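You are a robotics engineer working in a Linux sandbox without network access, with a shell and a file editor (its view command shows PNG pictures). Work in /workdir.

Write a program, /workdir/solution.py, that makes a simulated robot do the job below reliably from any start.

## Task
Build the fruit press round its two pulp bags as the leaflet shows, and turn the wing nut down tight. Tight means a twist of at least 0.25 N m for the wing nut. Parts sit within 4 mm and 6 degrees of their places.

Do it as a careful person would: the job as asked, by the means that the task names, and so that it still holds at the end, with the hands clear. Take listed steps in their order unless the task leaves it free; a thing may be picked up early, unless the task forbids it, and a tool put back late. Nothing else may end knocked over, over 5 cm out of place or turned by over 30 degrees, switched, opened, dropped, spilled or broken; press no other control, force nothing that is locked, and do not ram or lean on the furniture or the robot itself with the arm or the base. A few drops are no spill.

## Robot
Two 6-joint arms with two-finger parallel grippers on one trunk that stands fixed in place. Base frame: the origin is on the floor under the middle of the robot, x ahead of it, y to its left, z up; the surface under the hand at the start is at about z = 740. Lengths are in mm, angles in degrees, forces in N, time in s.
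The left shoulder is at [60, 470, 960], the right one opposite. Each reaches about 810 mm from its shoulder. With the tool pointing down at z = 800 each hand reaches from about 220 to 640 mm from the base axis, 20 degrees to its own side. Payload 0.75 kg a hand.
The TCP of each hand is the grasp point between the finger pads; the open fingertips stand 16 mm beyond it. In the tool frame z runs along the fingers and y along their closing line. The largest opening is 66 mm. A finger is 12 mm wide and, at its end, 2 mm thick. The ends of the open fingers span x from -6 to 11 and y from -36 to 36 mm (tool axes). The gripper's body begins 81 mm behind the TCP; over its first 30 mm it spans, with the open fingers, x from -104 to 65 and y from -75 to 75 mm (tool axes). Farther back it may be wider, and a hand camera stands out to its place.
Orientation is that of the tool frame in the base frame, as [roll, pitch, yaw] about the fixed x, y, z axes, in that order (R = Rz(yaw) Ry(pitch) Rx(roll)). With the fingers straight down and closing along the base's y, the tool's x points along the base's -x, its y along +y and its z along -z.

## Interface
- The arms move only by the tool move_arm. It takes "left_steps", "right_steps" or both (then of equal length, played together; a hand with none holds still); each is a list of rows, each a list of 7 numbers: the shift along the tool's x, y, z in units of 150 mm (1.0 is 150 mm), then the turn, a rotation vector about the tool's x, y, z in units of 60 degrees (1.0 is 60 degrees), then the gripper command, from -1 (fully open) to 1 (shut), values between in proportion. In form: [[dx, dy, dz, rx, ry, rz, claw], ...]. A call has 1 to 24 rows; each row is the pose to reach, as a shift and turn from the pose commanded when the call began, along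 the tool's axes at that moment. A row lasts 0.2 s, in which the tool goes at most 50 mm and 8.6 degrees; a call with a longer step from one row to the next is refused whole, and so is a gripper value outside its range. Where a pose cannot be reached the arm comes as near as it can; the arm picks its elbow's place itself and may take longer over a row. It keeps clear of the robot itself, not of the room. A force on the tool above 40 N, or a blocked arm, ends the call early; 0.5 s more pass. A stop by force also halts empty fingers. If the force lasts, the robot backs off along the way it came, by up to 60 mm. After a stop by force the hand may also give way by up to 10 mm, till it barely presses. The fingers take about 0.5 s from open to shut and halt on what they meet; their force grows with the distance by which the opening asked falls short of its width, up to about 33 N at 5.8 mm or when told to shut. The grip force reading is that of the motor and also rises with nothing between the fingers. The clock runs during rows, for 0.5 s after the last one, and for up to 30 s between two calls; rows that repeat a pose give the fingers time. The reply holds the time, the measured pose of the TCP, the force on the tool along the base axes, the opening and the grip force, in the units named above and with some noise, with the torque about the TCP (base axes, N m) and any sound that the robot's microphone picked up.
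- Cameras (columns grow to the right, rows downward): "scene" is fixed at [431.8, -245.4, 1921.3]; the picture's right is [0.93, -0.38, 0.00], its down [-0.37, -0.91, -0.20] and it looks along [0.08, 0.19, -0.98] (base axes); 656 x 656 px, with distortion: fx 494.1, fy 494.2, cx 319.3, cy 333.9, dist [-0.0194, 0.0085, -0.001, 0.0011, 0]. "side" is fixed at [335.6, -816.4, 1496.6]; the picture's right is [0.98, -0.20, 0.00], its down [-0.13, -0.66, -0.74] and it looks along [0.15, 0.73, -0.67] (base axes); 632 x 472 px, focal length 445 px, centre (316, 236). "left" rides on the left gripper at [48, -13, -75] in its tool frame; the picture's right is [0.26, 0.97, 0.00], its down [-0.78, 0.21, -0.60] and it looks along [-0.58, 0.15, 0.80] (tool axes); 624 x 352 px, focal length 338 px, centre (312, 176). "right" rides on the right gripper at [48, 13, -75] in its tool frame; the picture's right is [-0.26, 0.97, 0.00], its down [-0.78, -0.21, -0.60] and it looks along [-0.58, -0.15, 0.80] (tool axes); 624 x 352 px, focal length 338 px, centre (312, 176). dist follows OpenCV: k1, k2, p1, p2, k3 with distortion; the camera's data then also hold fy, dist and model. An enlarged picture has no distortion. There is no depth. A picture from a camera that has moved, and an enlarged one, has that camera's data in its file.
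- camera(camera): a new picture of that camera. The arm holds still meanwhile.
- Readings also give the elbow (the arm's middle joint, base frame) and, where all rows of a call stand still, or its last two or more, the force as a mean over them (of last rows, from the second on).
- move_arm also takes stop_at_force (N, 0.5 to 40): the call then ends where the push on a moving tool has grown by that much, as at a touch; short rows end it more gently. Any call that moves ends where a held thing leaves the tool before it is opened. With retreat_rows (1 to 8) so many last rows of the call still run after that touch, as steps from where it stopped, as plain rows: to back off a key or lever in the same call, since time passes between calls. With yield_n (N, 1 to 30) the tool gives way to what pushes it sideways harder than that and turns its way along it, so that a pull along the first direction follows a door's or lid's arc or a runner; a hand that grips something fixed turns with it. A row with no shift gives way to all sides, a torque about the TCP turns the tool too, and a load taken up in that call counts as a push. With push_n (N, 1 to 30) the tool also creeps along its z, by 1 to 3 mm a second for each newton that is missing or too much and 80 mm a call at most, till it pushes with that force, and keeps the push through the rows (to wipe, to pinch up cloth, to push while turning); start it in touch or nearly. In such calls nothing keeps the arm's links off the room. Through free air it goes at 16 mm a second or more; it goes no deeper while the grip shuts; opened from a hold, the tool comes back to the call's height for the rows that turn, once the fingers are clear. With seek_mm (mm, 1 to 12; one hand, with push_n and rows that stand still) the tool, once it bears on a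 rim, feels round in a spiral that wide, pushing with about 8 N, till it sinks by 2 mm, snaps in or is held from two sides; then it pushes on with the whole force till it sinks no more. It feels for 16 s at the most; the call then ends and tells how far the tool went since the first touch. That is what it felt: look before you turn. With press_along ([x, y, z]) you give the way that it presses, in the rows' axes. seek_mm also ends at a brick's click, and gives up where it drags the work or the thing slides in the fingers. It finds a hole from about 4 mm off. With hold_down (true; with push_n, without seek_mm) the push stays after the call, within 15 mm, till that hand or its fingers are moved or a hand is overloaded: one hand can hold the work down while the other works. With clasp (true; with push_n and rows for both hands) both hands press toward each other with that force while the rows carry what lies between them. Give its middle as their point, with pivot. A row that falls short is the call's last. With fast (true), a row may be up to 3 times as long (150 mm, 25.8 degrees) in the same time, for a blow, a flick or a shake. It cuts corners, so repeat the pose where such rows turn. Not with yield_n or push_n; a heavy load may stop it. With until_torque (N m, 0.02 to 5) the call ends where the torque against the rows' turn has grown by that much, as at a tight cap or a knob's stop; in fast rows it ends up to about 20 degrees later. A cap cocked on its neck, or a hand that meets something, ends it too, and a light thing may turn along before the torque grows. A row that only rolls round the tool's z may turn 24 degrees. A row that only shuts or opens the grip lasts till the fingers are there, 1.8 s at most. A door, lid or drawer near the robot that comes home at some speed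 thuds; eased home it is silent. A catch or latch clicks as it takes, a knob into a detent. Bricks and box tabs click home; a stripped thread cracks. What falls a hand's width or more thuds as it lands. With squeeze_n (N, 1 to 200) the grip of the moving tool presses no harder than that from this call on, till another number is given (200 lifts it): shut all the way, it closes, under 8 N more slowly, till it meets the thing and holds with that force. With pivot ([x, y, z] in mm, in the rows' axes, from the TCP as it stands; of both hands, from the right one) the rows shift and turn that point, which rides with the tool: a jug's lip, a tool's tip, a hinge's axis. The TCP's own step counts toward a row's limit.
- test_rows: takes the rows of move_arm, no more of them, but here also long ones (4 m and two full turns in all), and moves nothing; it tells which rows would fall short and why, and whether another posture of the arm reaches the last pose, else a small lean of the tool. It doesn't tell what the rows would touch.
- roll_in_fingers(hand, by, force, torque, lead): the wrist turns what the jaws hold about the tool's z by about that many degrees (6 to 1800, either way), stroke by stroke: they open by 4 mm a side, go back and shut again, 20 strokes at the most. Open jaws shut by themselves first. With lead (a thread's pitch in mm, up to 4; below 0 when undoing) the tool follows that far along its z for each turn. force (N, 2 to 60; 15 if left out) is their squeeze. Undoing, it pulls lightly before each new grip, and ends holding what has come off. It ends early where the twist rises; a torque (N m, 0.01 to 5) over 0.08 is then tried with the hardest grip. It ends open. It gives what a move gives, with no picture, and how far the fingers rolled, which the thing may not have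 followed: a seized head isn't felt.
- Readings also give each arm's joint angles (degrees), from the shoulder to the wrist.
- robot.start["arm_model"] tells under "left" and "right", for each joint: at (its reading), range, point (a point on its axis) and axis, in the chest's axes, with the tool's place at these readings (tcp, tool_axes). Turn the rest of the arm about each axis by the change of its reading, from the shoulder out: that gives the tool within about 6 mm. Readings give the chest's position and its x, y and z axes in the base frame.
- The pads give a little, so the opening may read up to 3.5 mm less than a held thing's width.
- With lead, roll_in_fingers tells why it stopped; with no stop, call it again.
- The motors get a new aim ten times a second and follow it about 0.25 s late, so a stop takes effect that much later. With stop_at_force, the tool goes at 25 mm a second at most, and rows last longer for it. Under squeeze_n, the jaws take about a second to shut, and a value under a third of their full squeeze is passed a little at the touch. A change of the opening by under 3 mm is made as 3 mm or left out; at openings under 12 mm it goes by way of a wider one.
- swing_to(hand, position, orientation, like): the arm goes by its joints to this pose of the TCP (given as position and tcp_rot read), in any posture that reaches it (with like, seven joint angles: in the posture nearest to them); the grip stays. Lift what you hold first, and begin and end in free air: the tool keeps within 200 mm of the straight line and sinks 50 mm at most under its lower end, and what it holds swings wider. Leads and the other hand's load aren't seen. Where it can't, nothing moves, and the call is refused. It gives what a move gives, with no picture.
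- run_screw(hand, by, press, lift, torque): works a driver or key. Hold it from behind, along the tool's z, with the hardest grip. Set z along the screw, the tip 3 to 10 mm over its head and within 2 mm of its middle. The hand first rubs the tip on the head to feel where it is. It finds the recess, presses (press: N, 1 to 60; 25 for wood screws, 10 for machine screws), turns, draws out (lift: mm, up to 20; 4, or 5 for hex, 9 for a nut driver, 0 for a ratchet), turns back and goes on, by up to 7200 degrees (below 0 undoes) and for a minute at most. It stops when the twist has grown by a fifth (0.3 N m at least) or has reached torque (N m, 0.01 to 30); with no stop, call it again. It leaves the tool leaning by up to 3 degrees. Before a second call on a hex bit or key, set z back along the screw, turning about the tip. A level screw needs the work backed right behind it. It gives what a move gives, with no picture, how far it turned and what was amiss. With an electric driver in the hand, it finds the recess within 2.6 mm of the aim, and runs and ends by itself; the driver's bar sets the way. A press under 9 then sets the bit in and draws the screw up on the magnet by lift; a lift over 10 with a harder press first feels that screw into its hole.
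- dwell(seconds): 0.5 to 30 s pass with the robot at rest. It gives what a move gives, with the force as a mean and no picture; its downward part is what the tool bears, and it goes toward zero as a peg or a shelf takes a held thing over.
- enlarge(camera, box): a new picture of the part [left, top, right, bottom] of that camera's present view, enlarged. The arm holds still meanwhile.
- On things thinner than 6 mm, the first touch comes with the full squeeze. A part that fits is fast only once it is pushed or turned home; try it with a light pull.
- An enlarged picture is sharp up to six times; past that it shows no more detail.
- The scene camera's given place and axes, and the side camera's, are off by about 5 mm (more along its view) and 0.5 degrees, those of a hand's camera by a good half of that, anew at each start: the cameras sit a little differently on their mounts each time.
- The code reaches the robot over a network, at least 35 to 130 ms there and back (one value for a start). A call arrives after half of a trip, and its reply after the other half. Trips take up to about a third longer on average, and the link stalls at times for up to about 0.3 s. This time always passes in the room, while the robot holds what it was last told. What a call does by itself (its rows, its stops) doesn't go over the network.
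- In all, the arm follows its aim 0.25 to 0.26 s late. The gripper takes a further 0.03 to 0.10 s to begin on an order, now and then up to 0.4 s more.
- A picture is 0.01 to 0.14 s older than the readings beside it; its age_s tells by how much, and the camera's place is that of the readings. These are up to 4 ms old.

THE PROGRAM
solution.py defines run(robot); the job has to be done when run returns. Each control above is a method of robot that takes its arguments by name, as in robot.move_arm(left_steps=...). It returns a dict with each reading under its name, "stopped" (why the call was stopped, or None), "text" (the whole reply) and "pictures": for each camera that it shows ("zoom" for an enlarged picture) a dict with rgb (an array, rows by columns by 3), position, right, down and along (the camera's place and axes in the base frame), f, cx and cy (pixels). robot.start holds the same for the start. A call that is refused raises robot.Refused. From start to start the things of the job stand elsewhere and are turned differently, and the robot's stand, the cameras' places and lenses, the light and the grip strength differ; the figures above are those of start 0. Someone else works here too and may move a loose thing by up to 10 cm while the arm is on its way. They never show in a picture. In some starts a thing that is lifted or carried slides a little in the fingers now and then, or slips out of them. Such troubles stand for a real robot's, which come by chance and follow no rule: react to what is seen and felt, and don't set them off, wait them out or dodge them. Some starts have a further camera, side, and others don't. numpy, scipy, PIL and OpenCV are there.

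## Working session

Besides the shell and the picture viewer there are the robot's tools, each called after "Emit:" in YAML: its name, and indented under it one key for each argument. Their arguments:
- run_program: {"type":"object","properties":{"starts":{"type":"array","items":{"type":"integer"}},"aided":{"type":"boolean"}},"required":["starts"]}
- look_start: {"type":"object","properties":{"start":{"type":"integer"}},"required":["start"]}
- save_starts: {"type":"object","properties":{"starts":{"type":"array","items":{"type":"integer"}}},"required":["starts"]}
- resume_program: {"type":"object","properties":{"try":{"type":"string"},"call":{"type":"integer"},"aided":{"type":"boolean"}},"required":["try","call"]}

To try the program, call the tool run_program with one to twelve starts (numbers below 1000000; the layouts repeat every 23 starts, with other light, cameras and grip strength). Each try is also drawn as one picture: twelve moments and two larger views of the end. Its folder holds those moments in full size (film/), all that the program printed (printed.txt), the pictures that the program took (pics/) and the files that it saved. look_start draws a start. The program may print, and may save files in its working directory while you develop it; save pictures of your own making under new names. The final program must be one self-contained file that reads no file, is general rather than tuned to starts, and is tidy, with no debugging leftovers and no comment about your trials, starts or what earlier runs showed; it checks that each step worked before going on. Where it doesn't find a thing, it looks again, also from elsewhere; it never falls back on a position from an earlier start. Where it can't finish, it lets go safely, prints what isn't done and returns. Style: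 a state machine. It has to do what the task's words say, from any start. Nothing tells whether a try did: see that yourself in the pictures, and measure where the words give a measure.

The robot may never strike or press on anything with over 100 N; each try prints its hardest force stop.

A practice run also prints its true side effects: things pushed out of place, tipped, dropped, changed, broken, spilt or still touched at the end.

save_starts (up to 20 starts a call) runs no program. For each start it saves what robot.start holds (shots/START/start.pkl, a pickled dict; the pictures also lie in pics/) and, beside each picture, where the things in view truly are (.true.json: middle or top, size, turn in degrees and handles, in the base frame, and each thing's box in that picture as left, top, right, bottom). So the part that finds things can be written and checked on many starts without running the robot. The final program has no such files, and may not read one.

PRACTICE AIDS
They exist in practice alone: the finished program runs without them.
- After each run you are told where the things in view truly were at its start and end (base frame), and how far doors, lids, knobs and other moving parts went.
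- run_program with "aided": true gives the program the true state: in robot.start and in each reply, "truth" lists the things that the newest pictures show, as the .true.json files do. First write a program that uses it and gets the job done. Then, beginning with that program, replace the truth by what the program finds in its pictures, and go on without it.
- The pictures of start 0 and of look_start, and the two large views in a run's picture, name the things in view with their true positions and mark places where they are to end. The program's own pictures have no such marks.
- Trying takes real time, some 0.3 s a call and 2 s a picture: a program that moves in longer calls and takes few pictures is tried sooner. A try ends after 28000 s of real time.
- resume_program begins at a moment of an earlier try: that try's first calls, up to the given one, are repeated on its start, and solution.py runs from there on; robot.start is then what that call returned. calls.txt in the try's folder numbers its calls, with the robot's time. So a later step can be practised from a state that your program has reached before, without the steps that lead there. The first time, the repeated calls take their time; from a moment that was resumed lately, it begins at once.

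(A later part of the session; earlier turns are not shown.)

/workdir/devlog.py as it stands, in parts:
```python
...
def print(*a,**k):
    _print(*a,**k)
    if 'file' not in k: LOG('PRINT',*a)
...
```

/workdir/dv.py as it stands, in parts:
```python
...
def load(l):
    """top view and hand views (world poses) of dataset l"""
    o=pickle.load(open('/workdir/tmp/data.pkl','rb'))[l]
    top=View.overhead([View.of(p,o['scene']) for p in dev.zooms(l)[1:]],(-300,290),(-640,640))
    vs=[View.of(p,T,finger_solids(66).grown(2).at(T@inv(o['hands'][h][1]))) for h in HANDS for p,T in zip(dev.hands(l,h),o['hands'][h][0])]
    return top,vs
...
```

```bash
cd /workdir; cat src/60_cell.py; cat src/75_nut.py
```

```text
# ---------------------------------------------------------------- the bench as the robot knows it

# Where the left camera looks at the bench from, and at what (base frame); the right one mirrors it.
LOOKOUTS = np.array([
    [(400, 170, 1090), (540, 20, 800)], [(500, 270, 1050), (540, 50, 790)], [(300, 120, 1030), (470, 40, 780)],
    [(400, 290, 1050), (370, 100, 755)], [(330, 260, 1050), (400, 420, 755)], [(470, 330, 1050), (610, 450, 755)],
    [(540, 400, 1030), (630, 220, 755)]], float)
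UNKNOWN = Solids.box((-300, 400), (-620, 620), (TABLE, 890))
CLEAR_FIT = 0.5


class Cell:
    """The two arms, the scene camera, and the parts that lie loose or are built in, the base first."""

    def __init__(self, robot):
        self.robot, self.arms = robot, [Arm(robot, hand) for hand in HANDS]
        self.loose, self.built, self.stands = [], [Part(BASE, np.eye(4))], RACK_SOLID
        self.scene = self.close_up = None

    @property
    def press(self):
        return self.built[0].pose

    @property
    def cover(self):
        return RACK_SOLID + bodies(self.built)

    def other(self, arm):
        return self.arms[arm is self.arms[0]]

    def obstacles(self, but=None):
        return self.stands + bodies(part for part in self.loose + self.built if part is not but)

    # Moving

    def go(self, arm, q, extra=Solids()):
        """Swings an arm to the readings q, clear of everything; tells whether there was a way."""
        other = self.other(arm)
        extra = extra + other.solids() + (other.held.solids if other.load else Solids())
        stops = route(arm, q, self.obstacles() + GROUND + extra)
        if stops:
            arm.swing(*stops)
        return stops is not None

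    def park(self, arm, extra=Solids()):
        if not arm.parked and not self.go(arm, PARKED, extra):
            raise Trouble(f"the {arm.hand} arm has no way back")

    def travel(self, arm, q, later=(), extra=Solids()):
        """Swings an arm to the readings q; parks the other if it is in the way of this or of later postures."""
        other = self.other(arm)
        if arm.room(np.array([q, *later]), other.solids()).min() < 25 or not self.go(arm, q, extra):
            self.park(other, extra)
            if not self.go(arm, q, extra):
                raise Trouble(f"the {arm.hand} arm finds no way to its work")

    # Looking

    def zoom(self, point, half, cover=Solids()):
        """An enlarged view from the scene camera that reaches half mm to each side of a point."""
        whole = self.robot.start["pictures"]["scene"]
        local = apply(inv(self.scene), point[None])[0] / [1, 1, whole["f"]]
        half, size = half / local[2], np.array(whole["rgb"].shape[1::-1])
        middle = np.clip(local[:2] / local[2] + (whole["cx"], whole["cy"]), half, size - half)
        picture = self.robot.enlarge(camera="scene", box=[*map(float, middle - half), *map(float, middle + half)])
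        view = View.of(picture["pictures"]["zoom"], self.scene, cover)
        view.doubt = spread([0.6, 0.6, 1.5, 0.03, 0.03, 0.1])
        return view

    def find_press(self):
        """Clears the view and sets up the world frame, at first or after the mat has been pushed."""
        for arm in self.arms:
            arm.swing(PARKED)
        height, width = self.robot.start["pictures"]["scene"]["rgb"].shape[:2]
        picture = self.robot.enlarge(camera="scene", box=[0, 0, width, height])["pictures"]["zoom"]
        base, press = find_kit(picture), self.press
        self.scene, self.stands = base @ camera_pose(picture), RACK_SOLID + FURNITURE + TRUNK.at(base)
        self.close_up = None
        for part in self.built:
            part.pose = inv(press) @ part.pose
        for arm in self.arms:
            arm.calibration = Calibration(arm.hand, arm.calibration.given_mount, base)

    def overhead(self):
        tiles = [self.zoom(np.array([x, y, MAT]), 205) for y in (-420, -140, 140, 420) for x in (-130, 120)]
        top = View.overhead(tiles, (-300, 290), (-640, 640))
        before, top.doubt = top.T, spread([12, 12, 8, 0.5, 0.5, 0.6])
        if not locate_camera(top, self.built):
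            self.scene = None
            raise Trouble("the scene camera does not show the press clearly")
        self.scene = top.T @ inv(before) @ self.scene
        return top

    def press_zoom(self, cover):
        """An enlarged view of the press. The first places that view for good; later ones follow the press
        if it has been pushed."""
        view = self.zoom(890 * Z, 140, cover)
        if not self.close_up:
            locate_camera(view, self.built)
            self.close_up = view.T, view.doubt
        view.T, view.doubt = self.close_up[0], np.zeros((6, 6))
        for sigma, coarse in ((1.5, (3, 2)), (18, (16, 10, 6, 3, 2))):
            fit = Fit(BASE.edges, self.press, [view], self.press, spread([sigma, sigma, 0.01, 0.01, 0.01, sigma / 2]),
                      bodies(self.built[1:]), BASE.core).solve(coarse, count=240, keep=2)
            if fit.count < 40 or fit.quality > 0.7:
                break
        if fit.count >= 40 and fit.quality > 0.7 and np.linalg.norm(fit.d) > 0.7:
            push = fit.pose @ inv(self.press)
            for part in self.built:
                part.pose = push @ part.pose
        view.doubt = self.close_up[1]
        return view

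    def look_round(self, arm, lookouts):
        """Views of the bench from near some lookouts; each calibrates the arm further."""
        views, missed = [], []
        near = np.array(list(itertools.product((0, -35, -70), (0, 35, -35), (0, -30))), float)
        for eye, target in lookouts:
            q = viewpoint(arm, eye + near, target, lambda place: -np.linalg.norm(place - eye) / 25, self.obstacles() + UNKNOWN)
            if q is not None and self.go(arm, q, UNKNOWN):
                arm.glide(arm.calibration.tool(q) @ shift(4 * Z))
                views.append(arm.picture())
                missed += [views[-1]] * (not arm.calibrate(views[-1], self.built))
        self.park(arm, UNKNOWN)
        for view in missed:
            arm.calibrate(view, self.built)
        if len(arm.calibration.sightings) < 3:
            raise Trouble(f"the {arm.hand} camera does not show the press clearly")
        return views

    def survey(self, offset, sought=None):
        """Finds the loose parts anew, all over the bench or round where a sought part was; offset shifts the lookouts."""
        for arm in self.arms:
            self.park(arm)
            arm.aim_afresh(PARKED)
        if self.close_up:
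            self.press_zoom(Solids())
        top = self.overhead()
        if not self.close_up:
            self.press_zoom(Solids())
        lookouts = np.array([apply(arm.calibration.base, (LOOKOUTS + [offset, 0 * offset]) * [1, SIDE[arm.hand], 1])
                             for arm in self.arms])
        wanted = np.ones(lookouts.shape[:2], bool)
        if sought:
            self.loose += [sought] * (sought not in self.loose)
            eyes, targets, spot = lookouts[:, :, 0], lookouts[:, :, 1], sought.middle
            cost = angle_between(targets - eyes, spot - eyes) + np.linalg.norm(spot - eyes, axis=2) / 10
            wanted = cost <= np.sort(cost, None)[3]
            targets += (spot - targets) * 0.6
        views = [view for arm, some, chosen in zip(self.arms, lookouts, wanted) for view in self.look_round(arm, some[chosen])]
        self.loose = Finder(top, views, self.built).find(self.loose)

    def lacks(self, kind):
        return sum(part.kind is kind for part in self.loose + self.built) < kind.count

    def watch(self, arm, points, cover, keep_off, extra=Solids()):
        """Brings an arm's camera to where it sees most of some points, well clear of keep_off."""
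        target, elevations = points.mean(0), np.radians([25, 40, 55, 70])
        ways = (AROUND[:, None] * np.cos(elevations)[:, None] + np.outer(np.sin(elevations), Z)).reshape(-1, 3)

        def worth(eye):
            return (12 * (1 - cover.hide(points, eye).mean()) - np.linalg.norm(eye - target) / 40
                    - 4 * abs(unit(eye - target)[2] - 0.7))

        q = viewpoint(arm, target + np.vstack([200 * ways, 260 * ways, 330 * ways]), target, worth,
                      self.obstacles() + keep_off + extra, 1.5)
        if q is not None:
            arm.set_jaws(FULL_OPENING)
            if self.go(arm, q, extra):
                arm.glide(arm.calibration.tool(q) @ shift(3 * Z))

    def press_views(self, load=Solids()):
        """Views of the press from all cameras that face it, placed by the fixed things in them."""
        views = [self.press_zoom(Solids.union(arm.solids() for arm in self.arms).grown(2) + load)]
        views[0].cover = Solids.union(arm.solids() for arm in self.arms).grown(2)
        for arm in self.arms:
            camera = arm.tool @ arm.calibration.mount
            if angle_between(camera[:3, 2], 900 * Z - camera[:3, 3]) < 75 and not arm.parked:
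                views.append(arm.picture(self.other(arm).solids()))
                arm.calibrate(views[-1], self.built, load)
        return views

    def measure(self, part, views, frame, sigmas, wide, cover, others=()):
        """The part as the views show it. Beforehand it is known to within sigmas along a frame's axes;
        if it does not show there, it is sought at some other poses and within wide."""
        def fit(start, scatter, coarse, count):
            fit = Fit(part.kind.edges, start, views, frame, spread(scatter), cover, part.kind.core).solve(coarse, count=count)
            return Part(part.kind, fit.pose, fit.quality / part.kind.contrast)

        best = fit(part.pose, sigmas, (4, 3, 2), 240)
        for search in [*((T, sigmas, (4, 3, 2), 240) for T in others), (part.pose, wide, (10, 6, 4, 3, 2), 960)]:
            if best.quality < 0.68:
                seen = fit(*search)
                best = seen if seen.quality > best.quality + (0.09 if best.quality > CLEAR_FIT else 0.03) else best
        return best


# ---------------------------------------------------------------- turning the wing nut

CRANK_RADIUS, CRANK_HEIGHT = 36.0, 11.5
# The height of the nut's middle at the end of the thread, and how much thread one stroke of cranking may need.
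SEAT, STROKE = 976.35, 1.45
# The twist asked for (N m), with a margin over what counts as tight.
TIGHT = 0.4
# How far the hand twists at a time; near the end of the thread less, so as not to turn the whole press.
LONG_TWIST, SHORT_TWIST = 70.0, 40.0
# Having slid round the hub by this angle, the jaws bear on the wings.
ON_WINGS = 20.0


def look_at_nut(cell, turned):
    """Measures the nut, which should have gone clockwise by an angle; gives the angle that it went."""
    nut = cell.built[-1]
    before = inv(cell.press) @ nut.pose
    nut.pose = nut.pose @ turn(Z, -turned)
    views = cell.press_views()
    seen = cell.measure(nut, views, shift(nut.middle), (0.7, 0.7, 1.2, 0.5, 0.5, 8), (1, 1, 2, 0.5, 0.5, 45),
                        bodies(cell.built[:-1]))
    if seen.quality < CLEAR_FIT:
        raise Trouble("the nut does not show clearly")
    nut.pose = seen.pose
    went = azimuth(before[:, 0]) - azimuth((inv(cell.press) @ nut.pose)[:, 0])
    return turned + (went - turned + 90) % 180 - 90


def crank_path(arm, nut, pitch, flip, swing):
    """Tool poses by which the shut fingers push a wing from the arm's side of the spindle to the far side,
    swinging round with it by up to an angle; gives them with the angle that the nut turns."""
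    home, end = azimuth(arm.shoulder - nut.middle), -110 - 0.8 * swing
    wing = (azimuth(nut.pose[:, 0]) - home - end - 25) % 180 + end + 25
    angles = np.append(np.linspace(wing + 38, end, 12), end + 18)
    tips = nut.middle + CRANK_RADIUS * heading(home + angles) + CRANK_HEIGHT * Z
    tools = shift(tips) @ pointing(home + np.interp(angles, (end, end + 205), (-swing, 30)), pitch, flip) @ shift(-PAD - Z)
    return np.array([shift(38 * Z) @ tools[0], *tools, shift(38 * Z) @ tools[-1]]), wing - end + 15


def longest_stroke(arm, middle, style):
    return crank_path(arm, Part(NUT, shift(middle) @ turn(Z, azimuth(arm.shoulder - middle) + 94 - 0.8 * style[2])), *style)[0]


def plan_cranking(cell):
    """The arm and style for cranking, with the readings at the end of a stroke."""
    styles = list(itertools.product((0, 10, 20, 30), (0, 180), (50, 35, 20)))
    options, middle = [], cell.built[-1].middle - 14 * Z
    for arm in cell.arms:
        paths = np.array([longest_stroke(arm, middle, style)[::-1] for style in styles])
        scores, q = appraise(arm, paths, 0.0, cell.obstacles(cell.built[-1]))
        options += [(scores[i] + styles[i][2] / 15, arm, styles[i], q[i]) for i in ranked(scores, 6)]
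    if not options:
        raise Trouble("no hand can crank the nut")
    return max(options, key=lambda option: option[0])[1:]


def thread_left(cell):
    """How far the nut can still go down."""
    plate, nut = cell.built[-2:]
    return nut.middle[2] - max(SEAT, plate.middle[2] + 19)


def watch_nut(cell, arm, sweep, at):
    """Brings the other arm's camera to the nut, out of the way of an arm's postures sweep; at is the
    posture in which the arm will be for the pictures."""
    cell.watch(cell.other(arm), cell.built[-1].edges.points[::3], bodies(cell.built[:-1]) + arm.solids(at),
               Solids.union(arm.solids(q) for q in sweep))


def crank_nut(cell):
    """Spins the nut down with a fingertip, half a turn a stroke, as long as it follows freely."""
    arm, style, q = plan_cranking(cell)
    nut = cell.built[-1]
    sweep = arm.follow(longest_stroke(arm, nut.middle, style)[::-2], q)
    arm.set_jaws(0)
    cell.travel(arm, sweep[0], sweep)
    watch_nut(cell, arm, sweep, sweep[0])
    look_at_nut(cell, 0)
    for _ in range(16):
        if thread_left(cell) <= STROKE:
            break
        path, angle = crank_path(arm, nut, *style)
        arm.glide(path[0], pace=25, spin=7)
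        arm.glide(*path[1:], spin=7, free=False)
        if look_at_nut(cell, angle) < max(angle - 45, 10):
            break


def plan_twisting(cell):
    """The best arm and grasp to twist the nut by its hub, with the way in and the angle that the hand can go."""
    nut, options = cell.built[-1], []
    styles = list(itertools.product((0, 180), (0, 12, -12), (0, 10, 20, 35, 50), (0, 180), (0, 4)))
    grasps = np.array([shift(height * Z) @ pointing(side + askew, pitch, flip) @ shift(-PAD)
                       for side, askew, pitch, flip, height in styles])
    longest = LONG_TWIST if thread_left(cell) > 0.4 else SHORT_TWIST
    for arm, angle in itertools.product(cell.arms, np.arange(longest, 19, -10)):
        tools = nut.pose @ turn(Z, np.linspace(0, -angle, 7)) @ grasps[:, None]
        scores, q = appraise(arm, tools, 44.0, cell.obstacles(nut))
        scores -= 0.1 * np.abs(styles)[:, 1]
        options += [(scores[i] + angle / 8 - 4 * (angle < SHORT_TWIST), arm, tools[i], q[i], angle) for i in ranked(scores, 2)]
    for _, arm, tools, q, angle in sorted(options, key=lambda option: -option[0]):
        way = way_out(arm, tools[0], q, 44.0, cell.obstacles(), [Z])
        if way:
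            return arm, inv(nut.pose) @ tools[0], way, angle
    raise Trouble("no hand can grip the nut")


def twist_nut(cell):
    """Grips the nut's hub and twists it as far as the hand can go, or till it is tight: then the jaws slide
    on the hub and bear on the wings. Gives the angles that the hand and the nut went, and whether the torque
    ended the twist."""
    arm, grasp, way, angle = plan_twisting(cell)
    nut, turns = cell.built[-1], turn(Z, -np.linspace(4, angle, 23))
    arm.set_jaws(44)
    sweep = [*arm.follow(nut.pose @ turns[::4] @ grasp, way.q[0]), *way.q]
    cell.travel(arm, way.q[-1], sweep)
    watch_nut(cell, arm, sweep, way.q[1])
    arm.glide(shift(way.shifts[0]) @ nut.pose @ grasp)
    look_at_nut(cell, 0)
    start = shift(nut.middle) @ turn(Z, azimuth(nut.pose[:, 0]))
    arm.settle(shift(way.shifts[0]) @ start @ grasp, PAD, 3.0, 3, 1.0)
    arm.glide(start @ grasp, pace=10)
    arm.settle(start @ grasp, PAD, 1.2)
    arm.set_jaws(0)
    if abs(arm.opening - 34) > 6:
        raise Trouble("the hand did not get hold of the nut")
    gripped, resisted = arm.tool, False
    tools = start @ turns @ inv(start) @ gripped
    try:
        arm.glide(tools[0], spin=2, free=False)
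        arm.glide(*tools[1:], spin=6, free=False, until_torque=TIGHT)
    except Stopped as stop:
        resisted = "torque" in str(stop)
    turned = -twist(arm.tool @ inv(gripped))[5]
    if resisted or arm.opening > 35:
        arm.glide(start @ turn(Z, 4) @ inv(start) @ arm.tool, free=False)
    arm.set_jaws(max(arm.opening, 34) + 12)
    back_off(cell, arm, [Z])
    return turned, look_at_nut(cell, turned), resisted
```

```bash
cd /workdir; ls shots | tr '\n' ' '; echo; ls shots/19 shots/19/pics; python - <<'E'
import json,glob
for f in glob.glob('shots/19/pics/*scene*.true.json'):
    d=json.load(open(f))
    for t in (d if isinstance(d,list) else d.get('things',d)):
        print(t)
E
cat src/20_kit.py; sed -n 1,151p src/25_parts.py | grep -n -i -A12 "stave" | head -60
```

```text
0 1 10 11 12 13 14 15 16 17 18 19 2 20 21 22 23 24 25 26 27 28 29 3 30 31 32 33 34 35 36 37 38 39 4 5 6 7 8 9 
shots/19:
pics
start.pkl

shots/19/pics:
000_left.json
000_left.png
000_left.true.json
000_right.json
000_right.png
000_right.true.json
000_scene.json
000_scene.png
000_scene.true.json
000_side.json
000_side.png
000_side.true.json
{'name': 'spindle sleeve', 'centre': [355.0, -175.0, 792.0], 'size': [19.0, 18.0, 80.0], 'yaw': -90.0, 'tilt': 0, 'foot_top_z': [752.0, 832.0], 'box': [257, 399, 268, 408]}
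{'name': 'stave', 'centre': [521.0, 419.0, 800.0], 'size': [10.0, 30.0, 120.0], 'yaw': 95.0, 'tilt': 0, 'foot_top_z': [740.0, 860.0], 'box': [283, 121, 298, 157]}
{'name': 'stave', 'centre': [494.0, 390.0, 757.0], 'size': [10.0, 30.0, 120.0], 'yaw': -115.0, 'tilt': 90, 'foot_top_z': [752.0, 762.0], 'box': [258, 151, 308, 175]}
{'name': 'stave', 'centre': [456.0, 113.0, 757.0], 'size': [10.0, 30.0, 120.0], 'yaw': 170.0, 'tilt': 90, 'foot_top_z': [752.0, 762.0], 'box': [260, 258, 314, 284]}
{'name': 'stave', 'centre': [575.0, 258.0, 812.0], 'size': [10.0, 30.0, 120.0], 'yaw': -64.0, 'tilt': 0, 'foot_top_z': [752.0, 872.0], 'box': [320, 174, 334, 211]}
{'name': 'stave', 'centre': [377.0, 349.0, 757.0], 'size': [10.0, 30.0, 120.0], 'yaw': 170.0, 'tilt': 90, 'foot_top_z': [752.0, 762.0], 'box': [214, 176, 263, 195]}
{'name': 'stave', 'centre': [476.0, 344.0, 812.0], 'size': [10.0, 30.0, 120.0], 'yaw': 154.0, 'tilt': 0, 'foot_top_z': [752.0, 872.0], 'box': [272, 146, 283, 187]}
{'name': 'stave', 'centre': [619.0, 385.0, 757.0], 'size': [10.0, 30.0, 120.0], 'yaw': -171.0, 'tilt': 90, 'foot_top_z': [752.0, 762.0], 'box': [311, 140, 358, 174]}
{'name': 'stave', 'centre': [313.0, 112.0, 757.0], 'size': [10.0, 30.0, 120.0], 'yaw': 6.0, 'tilt': 90, 'foot_top_z': [752.0, 762.0], 'box': [197, 268, 252, 297]}
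{'name': 'stave', 'centre': [520.0, 169.0, 813.0], 'size': [10.0, 30.0, 120.0], 'yaw': 0.0, 'tilt': 0, 'foot_top_z': [753.0, 873.0], 'box': [306, 213, 313, 246]}
{'name': 'stave', 'centre': [484.0, 192.0, 812.0], 'size': [10.0, 30.0, 120.0], 'yaw': -71.0, 'tilt': 0, 'foot_top_z': [752.0, 872.0], 'box': [283, 208, 300, 243]}
{'name': 'top hoop', 'centre': [365.0, 234.0, 761.0], 'size': [144.0, 144.0, 19.0], 'yaw': -104.0, 'tilt': 0, 'foot_top_z': [752.0, 771.0], 'box': [212, 200, 271, 259]}
{'name': 'pulp bag', 'centre': [624.0, -233.0, 795.0], 'size': [99.0, 39.0, 86.0], 'yaw': -42.0, 'tilt': 0, 'foot_top_z': [752.0, 838.0], 'box': [370, 389, 417, 426]}
{'name': 'half-round board', 'centre': [495.0, -282.0, 763.0], 'size': [102.0, 43.0, 22.0], 'yaw': 101.0, 'tilt': 0, 'foot_top_z': [752.0, 774.0], 'box': [327, 414, 357, 462]}
{'name': 'press block', 'centre': [315.0, 18.0, 764.0], 'size': [80.0, 22.0, 24.0], 'yaw': 97.0, 'tilt': 0, 'foot_top_z': [752.0, 776.0], 'box': [221, 301, 241, 339]}
{'name': 'pulp bag', 'centre': [689.0, -359.0, 766.0], 'size': [99.0, 39.0, 86.0], 'yaw': 125.0, 'tilt': 95, 'foot_top_z': [739.0, 792.0], 'box': [407, 431, 466, 492]}


# ---------------------------------------------------------------- the bench

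TABLE, MAT, RACK, FLOOR, SPINDLE_TOP = 740.0, 752.0, 776.0, 818.0, 982.0
MAT_OUTLINE = oblong(330, 860) + [-50, 0]
SOCKETS = [oblong(39.4, 19.2) + [38.2 + x, 258.2 + y] for x in (-33, 33) for y in range(-92, 93, 46)]
PEG = circle(5.6, 12) + [-165.3, -155.3]

GROUND = Solids.box((-255, 600), (-590, 590), (TABLE - 40, TABLE)) + Solids.prism(MAT_OUTLINE, TABLE - 10, MAT)
MAT_COLUMN = Solids.prism(MAT_OUTLINE, 0, 2000)
RACK_SOLID = Solids.union(Solids.prism(outline, MAT - 10, RACK) for outline in SOCKETS) + Solids.prism(PEG, MAT - 10, MAT + 30)
BENCH = GROUND + RACK_SOLID
BENCH_EDGES = Edges.union([Edges.wall(MAT_OUTLINE, 0, MAT, "top", 16),
                           *(Edges.wall(outline, 0, RACK, "top", 14) for outline in SOCKETS)])
OTHER_EDGES = Edges.union([Edges.wall(oblong(900, 1180) + [195, 0], 0, TABLE, "top", 30),
                           Edges.wall(MAT_OUTLINE, TABLE, MAT, "foot", 16), Edges.wall(PEG, MAT, MAT + 30),
                           *(Edges.wall(outline, MAT, RACK, "foot sides", 14) for outline in SOCKETS),
                           *(Edges.wall(oblong(31.4, 11.4)[::-1] + outline.mean(0), 0, RACK, "top", 14)
                             for outline in SOCKETS)])
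# The counter beside the table and the leaflet's stand, with room for what lies on them.
FURNITURE = Solids.box((-300, 600), (-900, -600), (700, 830)) + Solids.box((370, 600), (-320, 320), (700, 1050))
132:STAVE = Kind("stave", 10, plain(oblong(10, 30), 120, 1.05), 0.025, WOOD,
133-             [X, Z, Y, (1, 0, 1.1), (0, 1, 1.2), (1, 0.45, 0), (1, 0, 0.3)], spins(2, X),
134-             [(Y, (0, 0, z), 30, merit) for z, merit in ((0, 0), (25, 0), (42, 0), (52, 0), (55, -1))]
135-             + [(X, (0, y, z), 10, -y / 10) for y in (0, 8) for z in (0, 25, 42, 52)])
136-HOOP_WALL = 16.2
137-HOOP = Kind("hoop", 1, hoop_shape(), 0.12, RED, [Z], spins(24), [(X, (63.9, 0, 3), HOOP_WALL, 0)])
138-BAG = Kind("bag", 2, plain(segment(50.9, 11.9), 86, (0.7, 3.4, 5.6)), 0.15, PULP, [Z, X, -X, (-1, 0.2, 0), (-1, 0.45, 0)], spins(1, X),
139-           across_segment(50.9, 11.9, (0, 20, 31)), contrast=0.92)
140-BOARD = Kind("board", 2, plain(segment(51.7, 8.5), 22, (0.8, 1, 1.1)), 0.05, WOOD,
141-             [Z, (0.45, 0, 1), (-0.45, 0, 1), (0, 0.45, 1), (0, -0.45, 1)], spins(1, X),
142-             across_segment(51.7, 8.5, (0, 4))
143-             + [(Z, (x, y, 0), 22, -1) for x, y in ((10, 0), (-11, 0), (-11, 36), (2, 25))])
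144-BLOCK = Kind("block", 2, plain(oblong(22, 80), 24, 0.8), 0.03, WOOD, [Z, Y], spins(2, X),
--
151:KINDS = (HOOP, BAG, NUT, PLATE, BOARD, BLOCK, SLEEVE, STAVE)
```

```bash
cd /workdir; W=260 ./lg 27 134 114 152 | cut -c1-260
```

```text
174s c114 cam 44 q0.82 n263 [0.1 0.2 0 ] [0.05,0.01,0.01]
174s c114 fit11 inspect sleeve q0.79 views [42,43,44] d [0.5 -0.1 0.9 -0.2 0.2 -0.1] at [0.5 -0.1 858.9]
174s c114 MISFIT sleeve [0.13,0.06] [0.5 -0.1 0.9 -0.2 0.2 -0.1]
174s c114 CHOOSE stave 
174s c114 PICK stave take stave[0 189 812] left w10 pad[0 8 52] dir[0.0,-0.76,-0.64] q[17 37 86 64 55 -109] way[-0 54 45] then None score 20.3 skew 0
178s c115 jaws l 20 -> 19.7 force 0.0
181s c116 swing_to [29 16 0 95 50 14 -73] [28.7,18.0,0.0,96.1,50.4,13.4,-73.4]
186s c118 swing l [11 30 89 60 62 -108] 3 err [-0 -0 0.1 0 -0 -0.1]
187s c119 glide l 0mm miss [-0.3 0.4 -0.9] F [-4 1 -2] open 19.7
187s c120 fit12 close_in stave q0.75 views [45] d [-0.1 0.1 1.7 -0.2 0.1 -1.5] at [0.1 189 813.8]
188s c121 glide l 33mm miss [0.8 0.1 1.1] F [-7 2 1] open 19.7
188s c122 fit13 close_in stave q0.77 views [45,46] d [-0.3 0.9 2.1 -0.1 0.1 -1.4] at [-0.1 189.8 814.2]
190s c123 glide l 35mm miss [-0.5 0.1 0.1] F [-7 3 2] open 19.7
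192s c124 jaws l 0 -> 8.9 force 28.5
193s c125 glide l 2mm miss [-1.1 -0.5 -2.1] F [6 -1 -25] open 8.9
196s c126 glide l 3mm miss [0.2 -2.5 2.2] F [-0 -0 -22] open 8.9
198s c127 glide l 1mm miss [0.2 -2.5 0.6] F [2 -2 -22] open 8.9
201s c128 glide l 1mm miss [-0.2 -2.9 0.9] F [-0 1 -22] open 8.9
203s c129 glide l 1mm miss [0.4 -3 0.6] F [8 -1 -21] open 8.9
206s c130 glide l 1mm miss [0.5 -3 0.8] F [6 -1 -21] open 8.9
208s c131 glide l 1mm miss [0.9 -3.3 0.5] F [5 -1 -22] open 8.9
211s c132 glide l 1mm miss [1.1 -3.3 0.5] F [8 -2 -22] open 8.9
213s c133 glide l 1mm miss [0.8 -3 0.8] F [4 -0 -21] open 8.9
216s c134 glide l 1mm miss [1.2 -3.4 0.4] F [4 -0 -22] open 8.9
218s c135 glide l 1mm miss [0.8 -3.5 0.9] F [4 -1 -22] open 8.9
220s c136 glide l 1mm miss [1.5 -3.4 0.5] F [3 0 -22] open 8.9
223s c137 glide l 1mm miss [1.9 -3.3 0.5] F [6 -1 -22] open 8.9
225s c138 glide l 0mm miss [2 -3.2 0.5] F [9 -2 -21] open 8.9
228s c139 glide l 1mm miss [2.2 -3.4 0.6] F [5 0 -20] open 8.9
230s c140 glide l 1mm miss [2.5 -4.1 0.8] F [9 -2 -21] open 8.9
233s c141 glide l 1mm miss [2 -3.8 0.5] F [3 1 -21] open 8.9
235s c142 glide l 1mm miss [1.8 -3.6 0.7] F [3 -0 -20] open 8.9
238s c143 glide l 1mm miss [1.9 -3.7 0.6] F [11 -2 -21] open 8.9
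240s c144 glide l 0mm miss [1.6 -3.5 0.4] F [5 -2 -21] open 8.9
243s c145 glide l 1mm miss [2.7 -3.4 0.6] F [7 -1 -21] open 8.9
245s c146 glide l 1mm miss [2.6 -3.5 0.5] F [11 -3 -20] open 8.9
248s c147 glide l 1mm miss [2.6 -3.9 0.8] F [14 -3 -20] open 8.9
250s c148 glide l 2mm miss [2.4 -4.3 1.6] F [7 -2 -20] open 8.9
253s c149 glide l 1mm miss [2.4 -4.5 1.1] F [8 -1 -19] open 8.9
255s c150 STOPPED move_arm stopped in row 7 (left hand): the held thing left the tool; the commanded pose is now the measured one [([-0.05,-0.06,0.08],[-3.1,0.4,-0.1]),([0.02,0.01,0.01],[-0.6,0.5,1.2])]
256s c151 glide l* 1mm miss [0.5 -0.1 0.7] F [0 -1 -5] open 0.0
256s c151 PRINT PICK: the stave does not come up: the left arm stopped: stopped in row 7 (left hand): the held thing left the tool; the commanded pose is now the measured one
256s c151 RECOVER stave 
257s c152 SURVEY stave 
```

```bash
cd /workdir; W=400 ./lg 27 130 590 600 | cut -c1-420; grep -h -o "approached as far[^\[]*" runs/02[4-7]_*/log.txt | head; cat devlog.py | head -150
```

```text
772s c590 glide l 14mm miss [-1.6 6.5 -9.1] F [9 -6 -2] open 0.0
774s c591 glide l 19mm miss [-2.6 6 -9.3] F [7 -6 -4] open 0.0
775s c592 glide l 11mm miss [-3.3 2.4 -3.9] F [-6 6 2] open 0.0
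776s c593 glide l 3mm miss [-1.6 1.3 -2.6] F [1 -1 2] open 0.0
778s c594 glide l 6mm miss [-1.3 0.2 -1.1] F [3 -4 -6] open 0.0
779s c595 TEXT proached as far as the arm can: row 5 (row 5: the arm would meet the other arm; short by 14.0 mm and 0.0 degrees) right_position: [435.6,-22.4,933.8] right_tcp_rot: [-178.4,-42.3,-33.5] right_cont
781s c596 PRINT NUDGE: the left arm has run into something
781s c596 RECOVER stave 
783s c598 STOPPED move_arm stopped in row 3 (left hand): the force on the tool passed its limit at 40 N (the readings are from after the stop); the commanded pose is now the measured one [([0.01,-0.01,-0.02],[3.2,-2.5,-0.6]),([-0.02,-0.01,0.0],[-0.1,0.1,0.4])]
783s c598 PRINT RECOVER: the left arm stopped: stopped in row 3 (left hand): the force on the tool passed its limit at 40 N (the readings are from after the stop); the commanded pose is now the measured one
783s c598 RECOVER stave 
787s c600 glide l 122mm miss [-0.2 -1.3 7.8] F [0 -2 -4] open 0.0
787s c600 SURVEY stave 
approached as far as the arm can: row 1 (row 1: the arm is stretched; short by 0.0 mm and 3.0 degrees) right_position: 


# ======================================================================== development only
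import pickle, time, os, traceback, sys
np.set_printoptions(precision=1, suppress=True, linewidth=250)
class D: move={}; cap=1e9; log=None; pics=0; time=0; calls=0; servo=[]; n=0; fits=[]; robot=None; states={}; real={}
def LOG(*a):
    if D.log is None: D.log=open('log.txt','w',buffering=1)
    print(f'{D.time:.0f}s c{D.calls} u{time.process_time():.0f}',*a,file=D.log)
class Spy:
    def __init__(s,r): s.r=r; s.start=r.start; s.Refused=r.Refused
    def __getattr__(s,name):
        f=getattr(s.r,name)
        def g(**k):
            if D.time>D.cap: raise Enough()
            t0=time.time()
            try: r=f(**k)
            except s.Refused as e: LOG('REFUSED',name,e); raise
            if name=='swing_to': LOG('  swing_to',np.round(k['like']),r[k['hand']+'_joint angles'])
            D.calls+=1; D.real[name]=D.real.get(name,0)+time.time()-t0; D.time=r.get('time',D.time); D.reply=r
            if name in('camera','enlarge'):
                D.pics+=1
                for p in r['pictures'].values(): p['index']=D.pics
            else: D.move=r
            for w in ('short','reach','itself','near as','cannot','could not'):
                if name in('move_arm','swing_to') and w in r.get('text','') and not r.get('stopped'): LOG('TEXT',r['text'][max(0,r['text'].index(w)-80):r['text'].index(w)+120].replace('\n',' ')); break
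            if r.get('stopped'): LOG('STOPPED',name,r['stopped'],[(r.get(h+'_moment'),r.get(h+'_contact_force')) for h in HANDS])
            return r
        return g
def wrap(owner,name,after=None,before=None):
    f=owner[name] if isinstance(owner,dict) else getattr(owner,name)
    def g(*a,**k):
        b=before(*a,**k) if before else None
        r=f(*a,**k)
        try:
            if after: after(r,b,*a,**k)
        except Exception: LOG('LOGGING',traceback.format_exc()[-300:])
        return r
    if isinstance(owner,dict): owner[name]=g
    else: setattr(owner,name,g)
_of=View.of.__func__
def _of2(cls,picture,*a,**k):
    v=_of(cls,picture,*a,**k); v.index=picture.get('index'); return v
View.of=classmethod(_of2)
def tile(view,part,guess,cover,size=300):
    d=np.linalg.norm(part.middle-view.eye); radius=np.linalg.norm(part.kind.corners,axis=1).max()+18
    k=max(size/(2*radius*view.focal/d),size/view.size[0]); c=np.clip(view.project(part.middle),np.minimum(size/2/k,view.size/2),np.maximum(view.size-size/2/k,view.size/2))
    M=np.array([[k,0,size/2-k*c[0]],[0,k,size/2-k*c[1]]])
    im=cv2.warpAffine((255*(np.clip(view.image[...,::-1]-12,0,255)/255)**.75).astype(np.uint8),M,(size,size))
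    e=part.kind.edges.at(part.pose); L=D.cell.built[0].edges
    for e,col,cv in ((e,(0,255,0),cover+part.kind.core.at(part.pose)),(L,(255,128,0),cover.grown(-1)+part.solids)):
        e=e[view.shown(e,cv)]
        for a,b in zip(view.project(e.points-.4*e.halves),view.project(e.points+.4*e.halves)):
            cv2.line(im,tuple(((M@[*a,1])*16).astype(int).tolist()),tuple(((M@[*b,1])*16).astype(int).tolist()),col,1,cv2.LINE_AA,4)
    cv2.putText(im,f'{D.n}/{getattr(view,"index","")} q{part.quality:.2f}',(3,14),0,.45,(255,255,255),1)
    return im
def _measured(r,b,cell,part,views,frame,sigmas,wide,cover,others=()):
    D.cell=cell; D.n+=1; who=sys._getframe(2).f_code.co_name
    LOG(f'  fit{D.n} {who} {part.kind.name} q{r.quality:.2f} views',[getattr(v,'index',None) for v in views],'d',twist(inv(frame)@r.pose@inv(part.pose)@frame),'at',r.middle)
    os.makedirs('fits',exist_ok=True)
    if views: cv2.imwrite(f'fits/{D.n:03d}.jpg',np.hstack([tile(v,r,part,cover) for v in views]),[1,88])
    D.fits.append(dict(n=D.n,who=who,kind=part.kind.name,guess=part.pose,pose=r.pose,q=r.quality,frame=frame,sigmas=sigmas,wide=wide,cover=(cover.planes.astype(np.float32),cover.corners.astype(np.float32)) if who!='close_in' else None,built=[(p.kind.name,p.pose) for p in cell.built],
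        views=[dict(index=getattr(v,'index',None),T=v.T,doubt=v.doubt,q=getattr(v,'q',None),opening=getattr(v,'opening',None),cover=(v.cover.planes.astype(np.float32),v.cover.corners.astype(np.float32))) for v in views],arms=[(a.q,a.opening,a.tool) for a in cell.arms]))
wrap(Cell,'measure',_measured)
_refine=locate_camera
def _located(r,T0,view,*a):
    LOG(f'    cam {getattr(view,"index","top")}',*((f'q{r.quality:.2f} n{r.count}',r.d[:3],r.d[3:].round(2).tolist()) if r else ['none']))
wrap(globals(),'locate_camera',_located)
def _zoomed(r,T0,cell,*a):
    if np.abs(T0-cell.press).max()>1e-6: LOG('    PRESS MOVED to',twist(cell.press)[[0,1,5]])
wrap(Cell,'press_zoom',_zoomed,lambda cell,*a:cell.press.copy())
_solve=Fit.solve
def _solve2(f,*a,**k):
    r=_solve(f,*a,**k)
    if f.edges is BASE.edges: LOG(f'    pan q{f.quality:.2f} n{f.count}',f.d[[0,1,5]])
    return r
Fit.solve=_solve2
def _glided(r,q0,arm,*tools,**k):
    want=arm.joints(tools[-1],arm.q); aim=joints_near(arm.hand,arm.q,arm.aim)
    D.servo.append(dict(hand=arm.hand,q0=q0,want=want,aim=aim,q=arm.q,weight=arm.slack.weight,kind=arm.load and arm.load.kind.name,free=k.get('free',True),legs=len(tools),time=D.time,state=arm.slack.state.copy(),force=D.move[arm.hand+'_contact_force'],op='glide'))
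    foot=PAD if not arm.load else apply(arm.load.pose,arm.load.kind.corners)[np.argsort(apply(arm.held.pose,arm.load.kind.corners)[:,2])[:len(arm.load.kind.corners)//2]].mean(0)
    LOG(f'  glide {arm.hand[0]}{"" if k.get("free",True) else "*"} {np.linalg.norm(arm.tool[:3,3]-arm.calibration.tool(q0)[:3,3]):.0f}mm miss',arm.miss(tools[-1],foot),'F',np.round(D.move[arm.hand+'_contact_force']),*(['M',D.move[arm.hand+'_moment']] if 'until_torque' in k else []),f'open {arm.opening}')
wrap(Arm,'glide',_glided,lambda arm,*a,**k:arm.q.copy())
def _swung(r,q0,arm,*stops):
    q=stops[-1]
    D.servo.append(dict(hand=arm.hand,q0=q0,want=q,aim=joints_near(arm.hand,arm.q,arm.aim),q=arm.q,weight=arm.slack.weight,kind=arm.load and arm.load.kind.name,free=True,time=D.time,op='swing'))
    LOG(f'  swing {arm.hand[0]}',q.round().astype(int),len(stops),'err',arm.q-q)
wrap(Arm,'swing',_swung,lambda arm,*a:arm.q.copy())
wrap(Arm,'set_jaws',lambda r,b,arm,o,*a,**k:LOG(f'  jaws {arm.hand[0]} {o:.0f} -> {arm.opening} force',D.move.get(arm.hand+'_finger_force')))
def _surveyed(r,b,cell,*a):
    LOG('survey',' '.join(f'{p.kind.name[:3]}{p.middle.round().astype(int).tolist()}q{p.quality*100:.0f}'.replace(', ',',') for p in cell.loose))
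    for a in cell.arms: LOG('cal',a.hand,a.calibration.values[6:12],a.calibration.values[16:])
wrap(Cell,'survey',_surveyed)
def _finder(r,b,f,top,views,parts):
    D.finder=f
wrap(Finder,'__init__',_finder)
def _top(r,b,cell,*a):
    f=D.finder; im=(255*(np.clip(f.top.image[...,::-1]-12,0,255)/255)**.8).astype(np.uint8)
    for p in f.parts:
        e=p.kind.edges.at(p.pose); e=e[f.top.shown(e,p.kind.core.at(p.pose))]
        cv2.polylines(im,f.top.project(e.points[:,None]+e.halves[:,None]*[[.5],[-.5]]).round().astype(np.int32),False,(0,255,0),1)
    cv2.imwrite(f'survey{D.pics}.jpg',cv2.rotate(im,cv2.ROTATE_90_COUNTERCLOCKWISE))
    pickle.dump(dict(scene=cell.scene,pics=D.pics,built=[(p.kind.name,p.pose) for p in cell.built],loose=[(p.kind.name,p.pose,p.quality) for p in cell.loose],views=[dict(index=v.index,T=v.T,doubt=v.doubt,cover=(v.cover.planes,v.cover.corners)) for v in f.views[1:]]),open(f'survey{D.pics}.pkl','wb')); D.finder=None
wrap(Cell,'survey',_top)
wrap(globals(),'look_at_nut',lambda r,b,cell,t:LOG(f'NUT asked {t:.0f} went {r:.0f} z {cell.built[-1].middle[2]:.2f} yaw {azimuth(cell.built[-1].pose[:,0]):.0f} gap {thread_left(cell):.2f}'))
wrap(globals(),'plan_twisting',lambda r,b,*a:LOG('TWIST',r[0].hand,'dir',r[1][:3,2],'x',r[1][:3,0],'q',r[2].q[0].round(),'angle',r[3]))
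wrap(globals(),'plan_cranking',lambda r,b,*a:LOG('CRANK',r[0].hand,r[1],r[2].round()))
wrap(globals(),'twist_nut',lambda r,b,*a:LOG('TWISTED hand %.0f nut %.0f resisted %s'%r))
def _seated(r,T0,arm,T):
    who=sys._getframe(2).f_code.co_name
    if who=='examine': LOG('  EXAMINED moved',twist(shift(-PAD)@arm.load.pose@inv(T0)@shift(PAD)),'pad',apply(inv(arm.load.pose),PAD[None])[0])
wrap(globals(),'seat',_seated,lambda arm,T:arm.load.pose.copy())
def _examined(r,b,cell,arm):
    D.n+=1; os.makedirs('fits',exist_ok=True); cv2.imwrite(f'fits/{D.n:03d}.jpg',np.hstack([tile(v,arm.held,arm.held,Solids()) for v in D.lv[-4:]]),[1,88]); LOG(f'  fit{D.n} examine')
D.lv=[]
wrap(globals(),'load_views',lambda r,b,*a:setattr(D,'lv',D.lv[-2:]+r))
wrap(globals(),'examine',_examined)
wrap(globals(),'inspect',lambda r,b,cell,part:LOG('  MISFIT',r.kind.name,np.round(misfit(r,part.pose),2).tolist(),twist(shift(-part.middle)@r.pose@pose(part.pose[:3,:3].T))))
class Enough(BaseException): pass
def describe(p):
    if isinstance(p,tuple): return 'pass '+describe(p[1])
    if isinstance(p,Nudge): return f'nudge {"TIP " if p.tips else "top " if p.touch[2]<-3 else "side "}{p.part.kind.name}{p.part.middle.round()} {p.arm.hand} tip{apply(p.tool,FINGERTIP[None])[0].round()} dir{p.tool[:3,2].round(2).tolist()} stroke{p.stroke.round()} to{p.outcome[:3,3].round()} score {p.score:.1f}'
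    if isinstance(p,Taking): return f'take {p.part.kind.name}{p.part.middle.round()} {p.arm.hand} w{p.width:.0f} pad{apply(p.grasp,PAD[None])[0].round()} dir{p.tool[:3,2].round(2).tolist()} q{p.q.round()} way{p.way.shifts[1].round()} then {p.taker and p.taker.hand} score {p.score:.1f} skew {np.linalg.norm(twist(inv(p.grasp)@p.approach)[3:]):.0f}{"L"*int(p.leaning)}'
    if isinstance(p,Putting): return f'put {p.goal[:3,3].round()} drop {p.drop} q{p.way_in.q[0].round()} in{p.way_in.shifts.round().tolist()} back{p.way_back.shifts[1].round()} score {p.score:.1f}'
    return str(p)
def snapshot(b):
    c=b.cell; P=lambda ps:[(p.kind.name,p.pose,p.quality) for p in ps]
    return dict(calls=D.calls,left=len(b.jobs),loose=P(c.loose),built=P(c.built),scene=c.scene,close_up=c.close_up,whole={k:(v[:,:,:0] if k=='rgb' else v) for k,v in c.robot.start['pictures']['scene'].items()},
        arms=[dict(aim=a.aim,q=a.q,claw=a.claw,opening=a.opening,width=a.width,cal=dict(a.calibration.__dict__),slack={k:np.copy(v) for k,v in a.slack.__dict__.items() if k!='hand'},load=a.load and P([a.load])[0]) for a in c.arms])
for _s in State:
    if _s is not State.END:
        def _before(b,_s=_s):
            D.cell=b.cell; LOG(_s.name,b.jobs and b.job.kind.name,describe(b.plan) if _s.name in('PICK','HAND_OVER','PUT','NUDGE','ADJUST') else '')
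            if b.cell.scene is not None: D.states[D.calls,_s.name]=snapshot(b)
        def _state(b,f=getattr(Builder,_s.name.lower()),before=_before):
            try: before(b)
            except Exception: LOG('LOGGING',traceback.format_exc()[-300:])
            try: return f(b)
            except Trouble as e:
                if 'sent' in str(e) or 'reach' in str(e): LOG('  q',[a.q.round() for a in b.cell.arms],[f.name for f in traceback.extract_tb(e.__traceback__)])
                raise
            except Exception: LOG(traceback.format_exc()); raise
        setattr(Builder,_s.name.lower(),_state)
_print=print
def print(*a,**k):
    _print(*a,**k)
    if 'file' not in k: LOG('PRINT',*a)
def main(builder): builder.run()
def resume_from(robot): return None
def run(robot):
```

```bash
cd /workdir; cat tmp/m_exp.py; cat tmp/m_hard.py; cat tmp/t3.py; cat rs.py; cat tools_sub.py
```

```text
def main(b):
    D.cap=2400
    b.run()
TABLE_={1: ([[-88.0, -312.0], [-10.0, -195.0], [86.0, -415.0], [-179.0, -76.0], [124.0, -294.0]], [[110.0, 144.0], [111.0, 296.0]]), 4: ([[-156.0, -243.0], [-195.0, -31.0], [15.0, -224.0], [-198.0, -99.0], [-72.0, -162.0]], [[82.0, 126.0], [-224.0, 131.0]]), 7: ([[-204.0, -270.0], [3.0, -389.0], [-23.0, -210.0], [-208.0, -52.0], [-90.0, -195.0]], [[181.0, 347.0], [119.0, 279.0]]), 9: ([[-214.0, -243.0], [-11.0, -195.0], [-10.0, -325.0], [50.0, -266.0], [-191.0, -468.0]], []), 10: ([[-218.0, -52.0], [-10.0, -195.0], [58.0, -350.0], [-82.0, -212.0], [-85.0, -303.0]], []), 15: ([[-211.0, 61.0], [-10.0, -195.0], [87.0, -159.0], [-127.0, -230.0], [-183.0, -102.0]], [[20.0, 131.0], [131.0, 180.0]]), 16: ([[-172.0, -255.0], [-11.0, -195.0], [-66.0, -411.0], [25.0, -360.0], [-240.0, -167.0]], []), 17: ([[-169.0, -210.0], [-24.0, -346.0], [-2.0, -228.0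], [-182.0, -288.0], [-180.0, -87.0]], [[-44.0, 140.0], [121.0, 226.0]]), 18: ([[-10.0, -195.0], [-44.0, -440.0], [-199.0, -24.0], [-127.0, -223.0], [-235.0, -290.0]], [[77.0, 101.0], [103.0, 139.0]]), 19: ([[-199.0, -294.0], [-25.0, -262.0], [-50.0, -417.0], [-206.0, 38.0], [-101.0, -297.0]], [[0, 189]])}
def main(b):
    D.cap=800
    b.start(); b.survey(); c=b.cell
    mine=np.array([p.middle[:2] for p in c.loose if p.kind.name in('board','block','plate')])
    l=min(TABLE_,key=lambda l:np.linalg.norm(np.array(TABLE_[l][0])[:,None]-mine,axis=2).min(1).mean())
    hard=np.array(TABLE_[l][1]).reshape(-1,2)
    staves=[p for p in c.loose if p.kind is STAVE]
    mark=[min(staves,key=lambda p:np.linalg.norm(p.middle[:2]-h)) for h in hard]
    bags=[p for p in c.loose if p.kind is BAG and fallen(p)]
    easy=[p.middle.copy() for p in c.loose if p not in mark and p not in bags and p.kind in(STAVE,BAG)]
    LOG('LAYOUT',l,[p.middle.round() for p in mark+bags])
    b.jobs=LEAFLET[12:12+len(bags)]+LEAFLET[1:1+len(mark)]
    b.jobs=LEAFLET[1:1+len(mark)]+LEAFLET[12:12+len(bags)]
    plan_for=b.plan_for
    def only(parts):
        parts=[p for p in parts if min(np.linalg.norm(p.middle-e) for e in easy)>14]
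        return plan_for(parts) if parts else None
    b.plan_for=only
    b.crank=b.finish
    Builder.PATIENCE=9
    b.run(State.CHOOSE)
def _loose(r,b,cell,arm): LOG('WORK LOOSE',r,arm.held.middle)
wrap(globals(),'work_loose',_loose)
"""cache the hard cases once; then run the chains on them only"""
import sys,os; sys.path.insert(0,'/workdir/tmp')
from t2 import *
def cases(l):
    f=f'/workdir/tmp/hard{l}.pkl'
    if not os.path.exists(f):
        arms,loose,stands=setup(l); built=[Part(BASE,np.eye(4))]; C=[]
        for j,job in enumerate(LEAFLET[:14]):
            parts=[p for p in loose if p.kind is job.kind]; sur=lambda but:stands+bodies(p for p in loose+built if p is not but)
            if parts and job.kind in (STAVE,BAG):
                V={a:job.values(a,sur(None)) for a in arms}; tk=plan_taking(arms,parts,job,V,sur,[])
                if not tk or (tk.leaning and job.kind is STAVE):
                    C.append((j,[(p.kind.name,p.pose.copy()) for p in loose])); hard=[p for p in parts]
                    for p in parts: loose.remove(p)
                else: loose.remove(tk.part)
            elif parts: loose.remove(parts[0])
            built.append(Part(job.kind,job.goals[0]))
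        pickle.dump(C,open(f,'wb'))
    return pickle.load(open(f,'rb'))
def go(l):
    out=''; rng=np.random.default_rng(l+int(os.environ.get('SEED',0)))
    for j,L in cases(l):
        if LEAFLET[j].kind.name not in os.environ.get('KIND','stave bag'): continue
        arms,_,stands=setup(l); loose=[Part(K[n],T) for n,T in L]; built=[Part(BASE,np.eye(4))]+[Part(x.kind,x.goals[0]) for x in LEAFLET[:j]]
        sur=lambda but:stands+bodies(p for p in loose+built if p is not but); kind=LEAFLET[j].kind
        while LEAFLET[j].kind is kind and (parts:=[p for p in loose if p.kind is kind]):
            head=' '.join(f'{p.middle.round()}ax{p.pose[:3,2].round(1)}' for p in parts[:3])
            tk,o,n=chain(arms,parts,LEAFLET[j],sur,float(os.environ.get('NOISE',0)),rng)
            if n or not tk: out+=f'{l} {kind.name} {head}{o}\n'
            loose.remove(tk.part if tk else parts[0]); built.append(Part(kind,LEAFLET[j].goals[0])); j+=1
    return tidy(out)
if __name__=='__main__':
    from multiprocessing import Pool
    for o in Pool(2).imap(go,list(map(int,sys.argv[1:])) or range(23)): print(o,end='',flush=True)
"""load a state of a run: b=state(run,start,call)"""
import sys,os,pickle,time,numpy as np,warnings; warnings.simplefilter('ignore')
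os.makedirs('/workdir/tmp/rs',exist_ok=True); os.chdir('/workdir/tmp/rs')
exec(compile(open('/workdir/lib.py').read()+open('/workdir/devlog.py').read(),'sol.py','exec'),globals())
print=_print
def state(run,start,call,name=None):
    f=f'/workdir/runs/{run:03d}_start{start}'
    class R:
        class Refused(Exception): pass
    r=R(); r.start=pickle.load(open(f+'/start.pkl','rb')); b=Builder(r); S=pickle.load(open(f+'/states.pkl','rb'))
    key=[k for k in S if k[0]<=call and name in (None,k[1])][-1]; restore(b,S[key]); b.jobs=list(LEAFLET[len(LEAFLET)-S[key]['left']:]); b.key=key
    return b
def show(b):
    g=Grasps.of(b.job.kind); b.rate_grasps()
    for a,v in b.values.items():
        print(a.hand,np.isfinite(v).sum(),'of',len(v),' | '.join(f'{v[i]:.1f} w{g.widths[i]:.0f} pad{apply(g.poses[0,i],PAD[None])[0].round()} dir{g.poses[0,i,:3,2].round(1)} x{g.poses[0,i,:3,0].round(1)}'.replace(' -0.',' 0').replace('. ',' ').replace('  ',' ') for i in ranked(v,60)[::12]))
import glob,json
def picture(run,start,index):
    fs=[f for f in sorted(glob.glob(f'/workdir/runs/{run:03d}_start{start}/pics/*.png'),key=lambda f:int(f.split('/')[-1].split('_')[0])) if not f.split('/')[-1].startswith('000')]
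    p=json.load(open(fs[index-1][:-4]+'.json')); p['rgb']=cv2.imread(fs[index-1])[...,::-1]; p['index']=index; return p
def fit_of(run,start,n):
    f=[f for f in pickle.load(open(f'/workdir/runs/{run:03d}_start{start}/data.pkl','rb'))['fits'] if f['n']==n][0]; views=[]
    for v in f['views']:
        w=View.of(picture(run,start,v['index']),v['T'],Solids(*[a.astype(float) for a in v['cover']])); w.doubt=v['doubt']; views.append(w)
    return f,views,[Part(KIND[k],T) for k,T in f['built']]
def sub(p,a,b,n=1):
    p=p if '/' in p or p.endswith('.py') else __import__('glob').glob(f'/workdir/src/{p}*.py')[0]
    s=open(p).read(); assert s.count(a)>=1,(p,a); open(p,'w').write(s.replace(a,b) if n==0 else s.replace(a,b,n))
def swap(p,start,end,new):
    """replace from the text start up to (not including) the text end"""
    p=p if '/' in p or p.endswith('.py') else __import__('glob').glob(f'/workdir/src/{p}*.py')[0]
    s=open(p).read(); i=s.index(start); j=s.index(end,i+1) if end else len(s); open(p,'w').write(s[:i]+new+s[j:])
```

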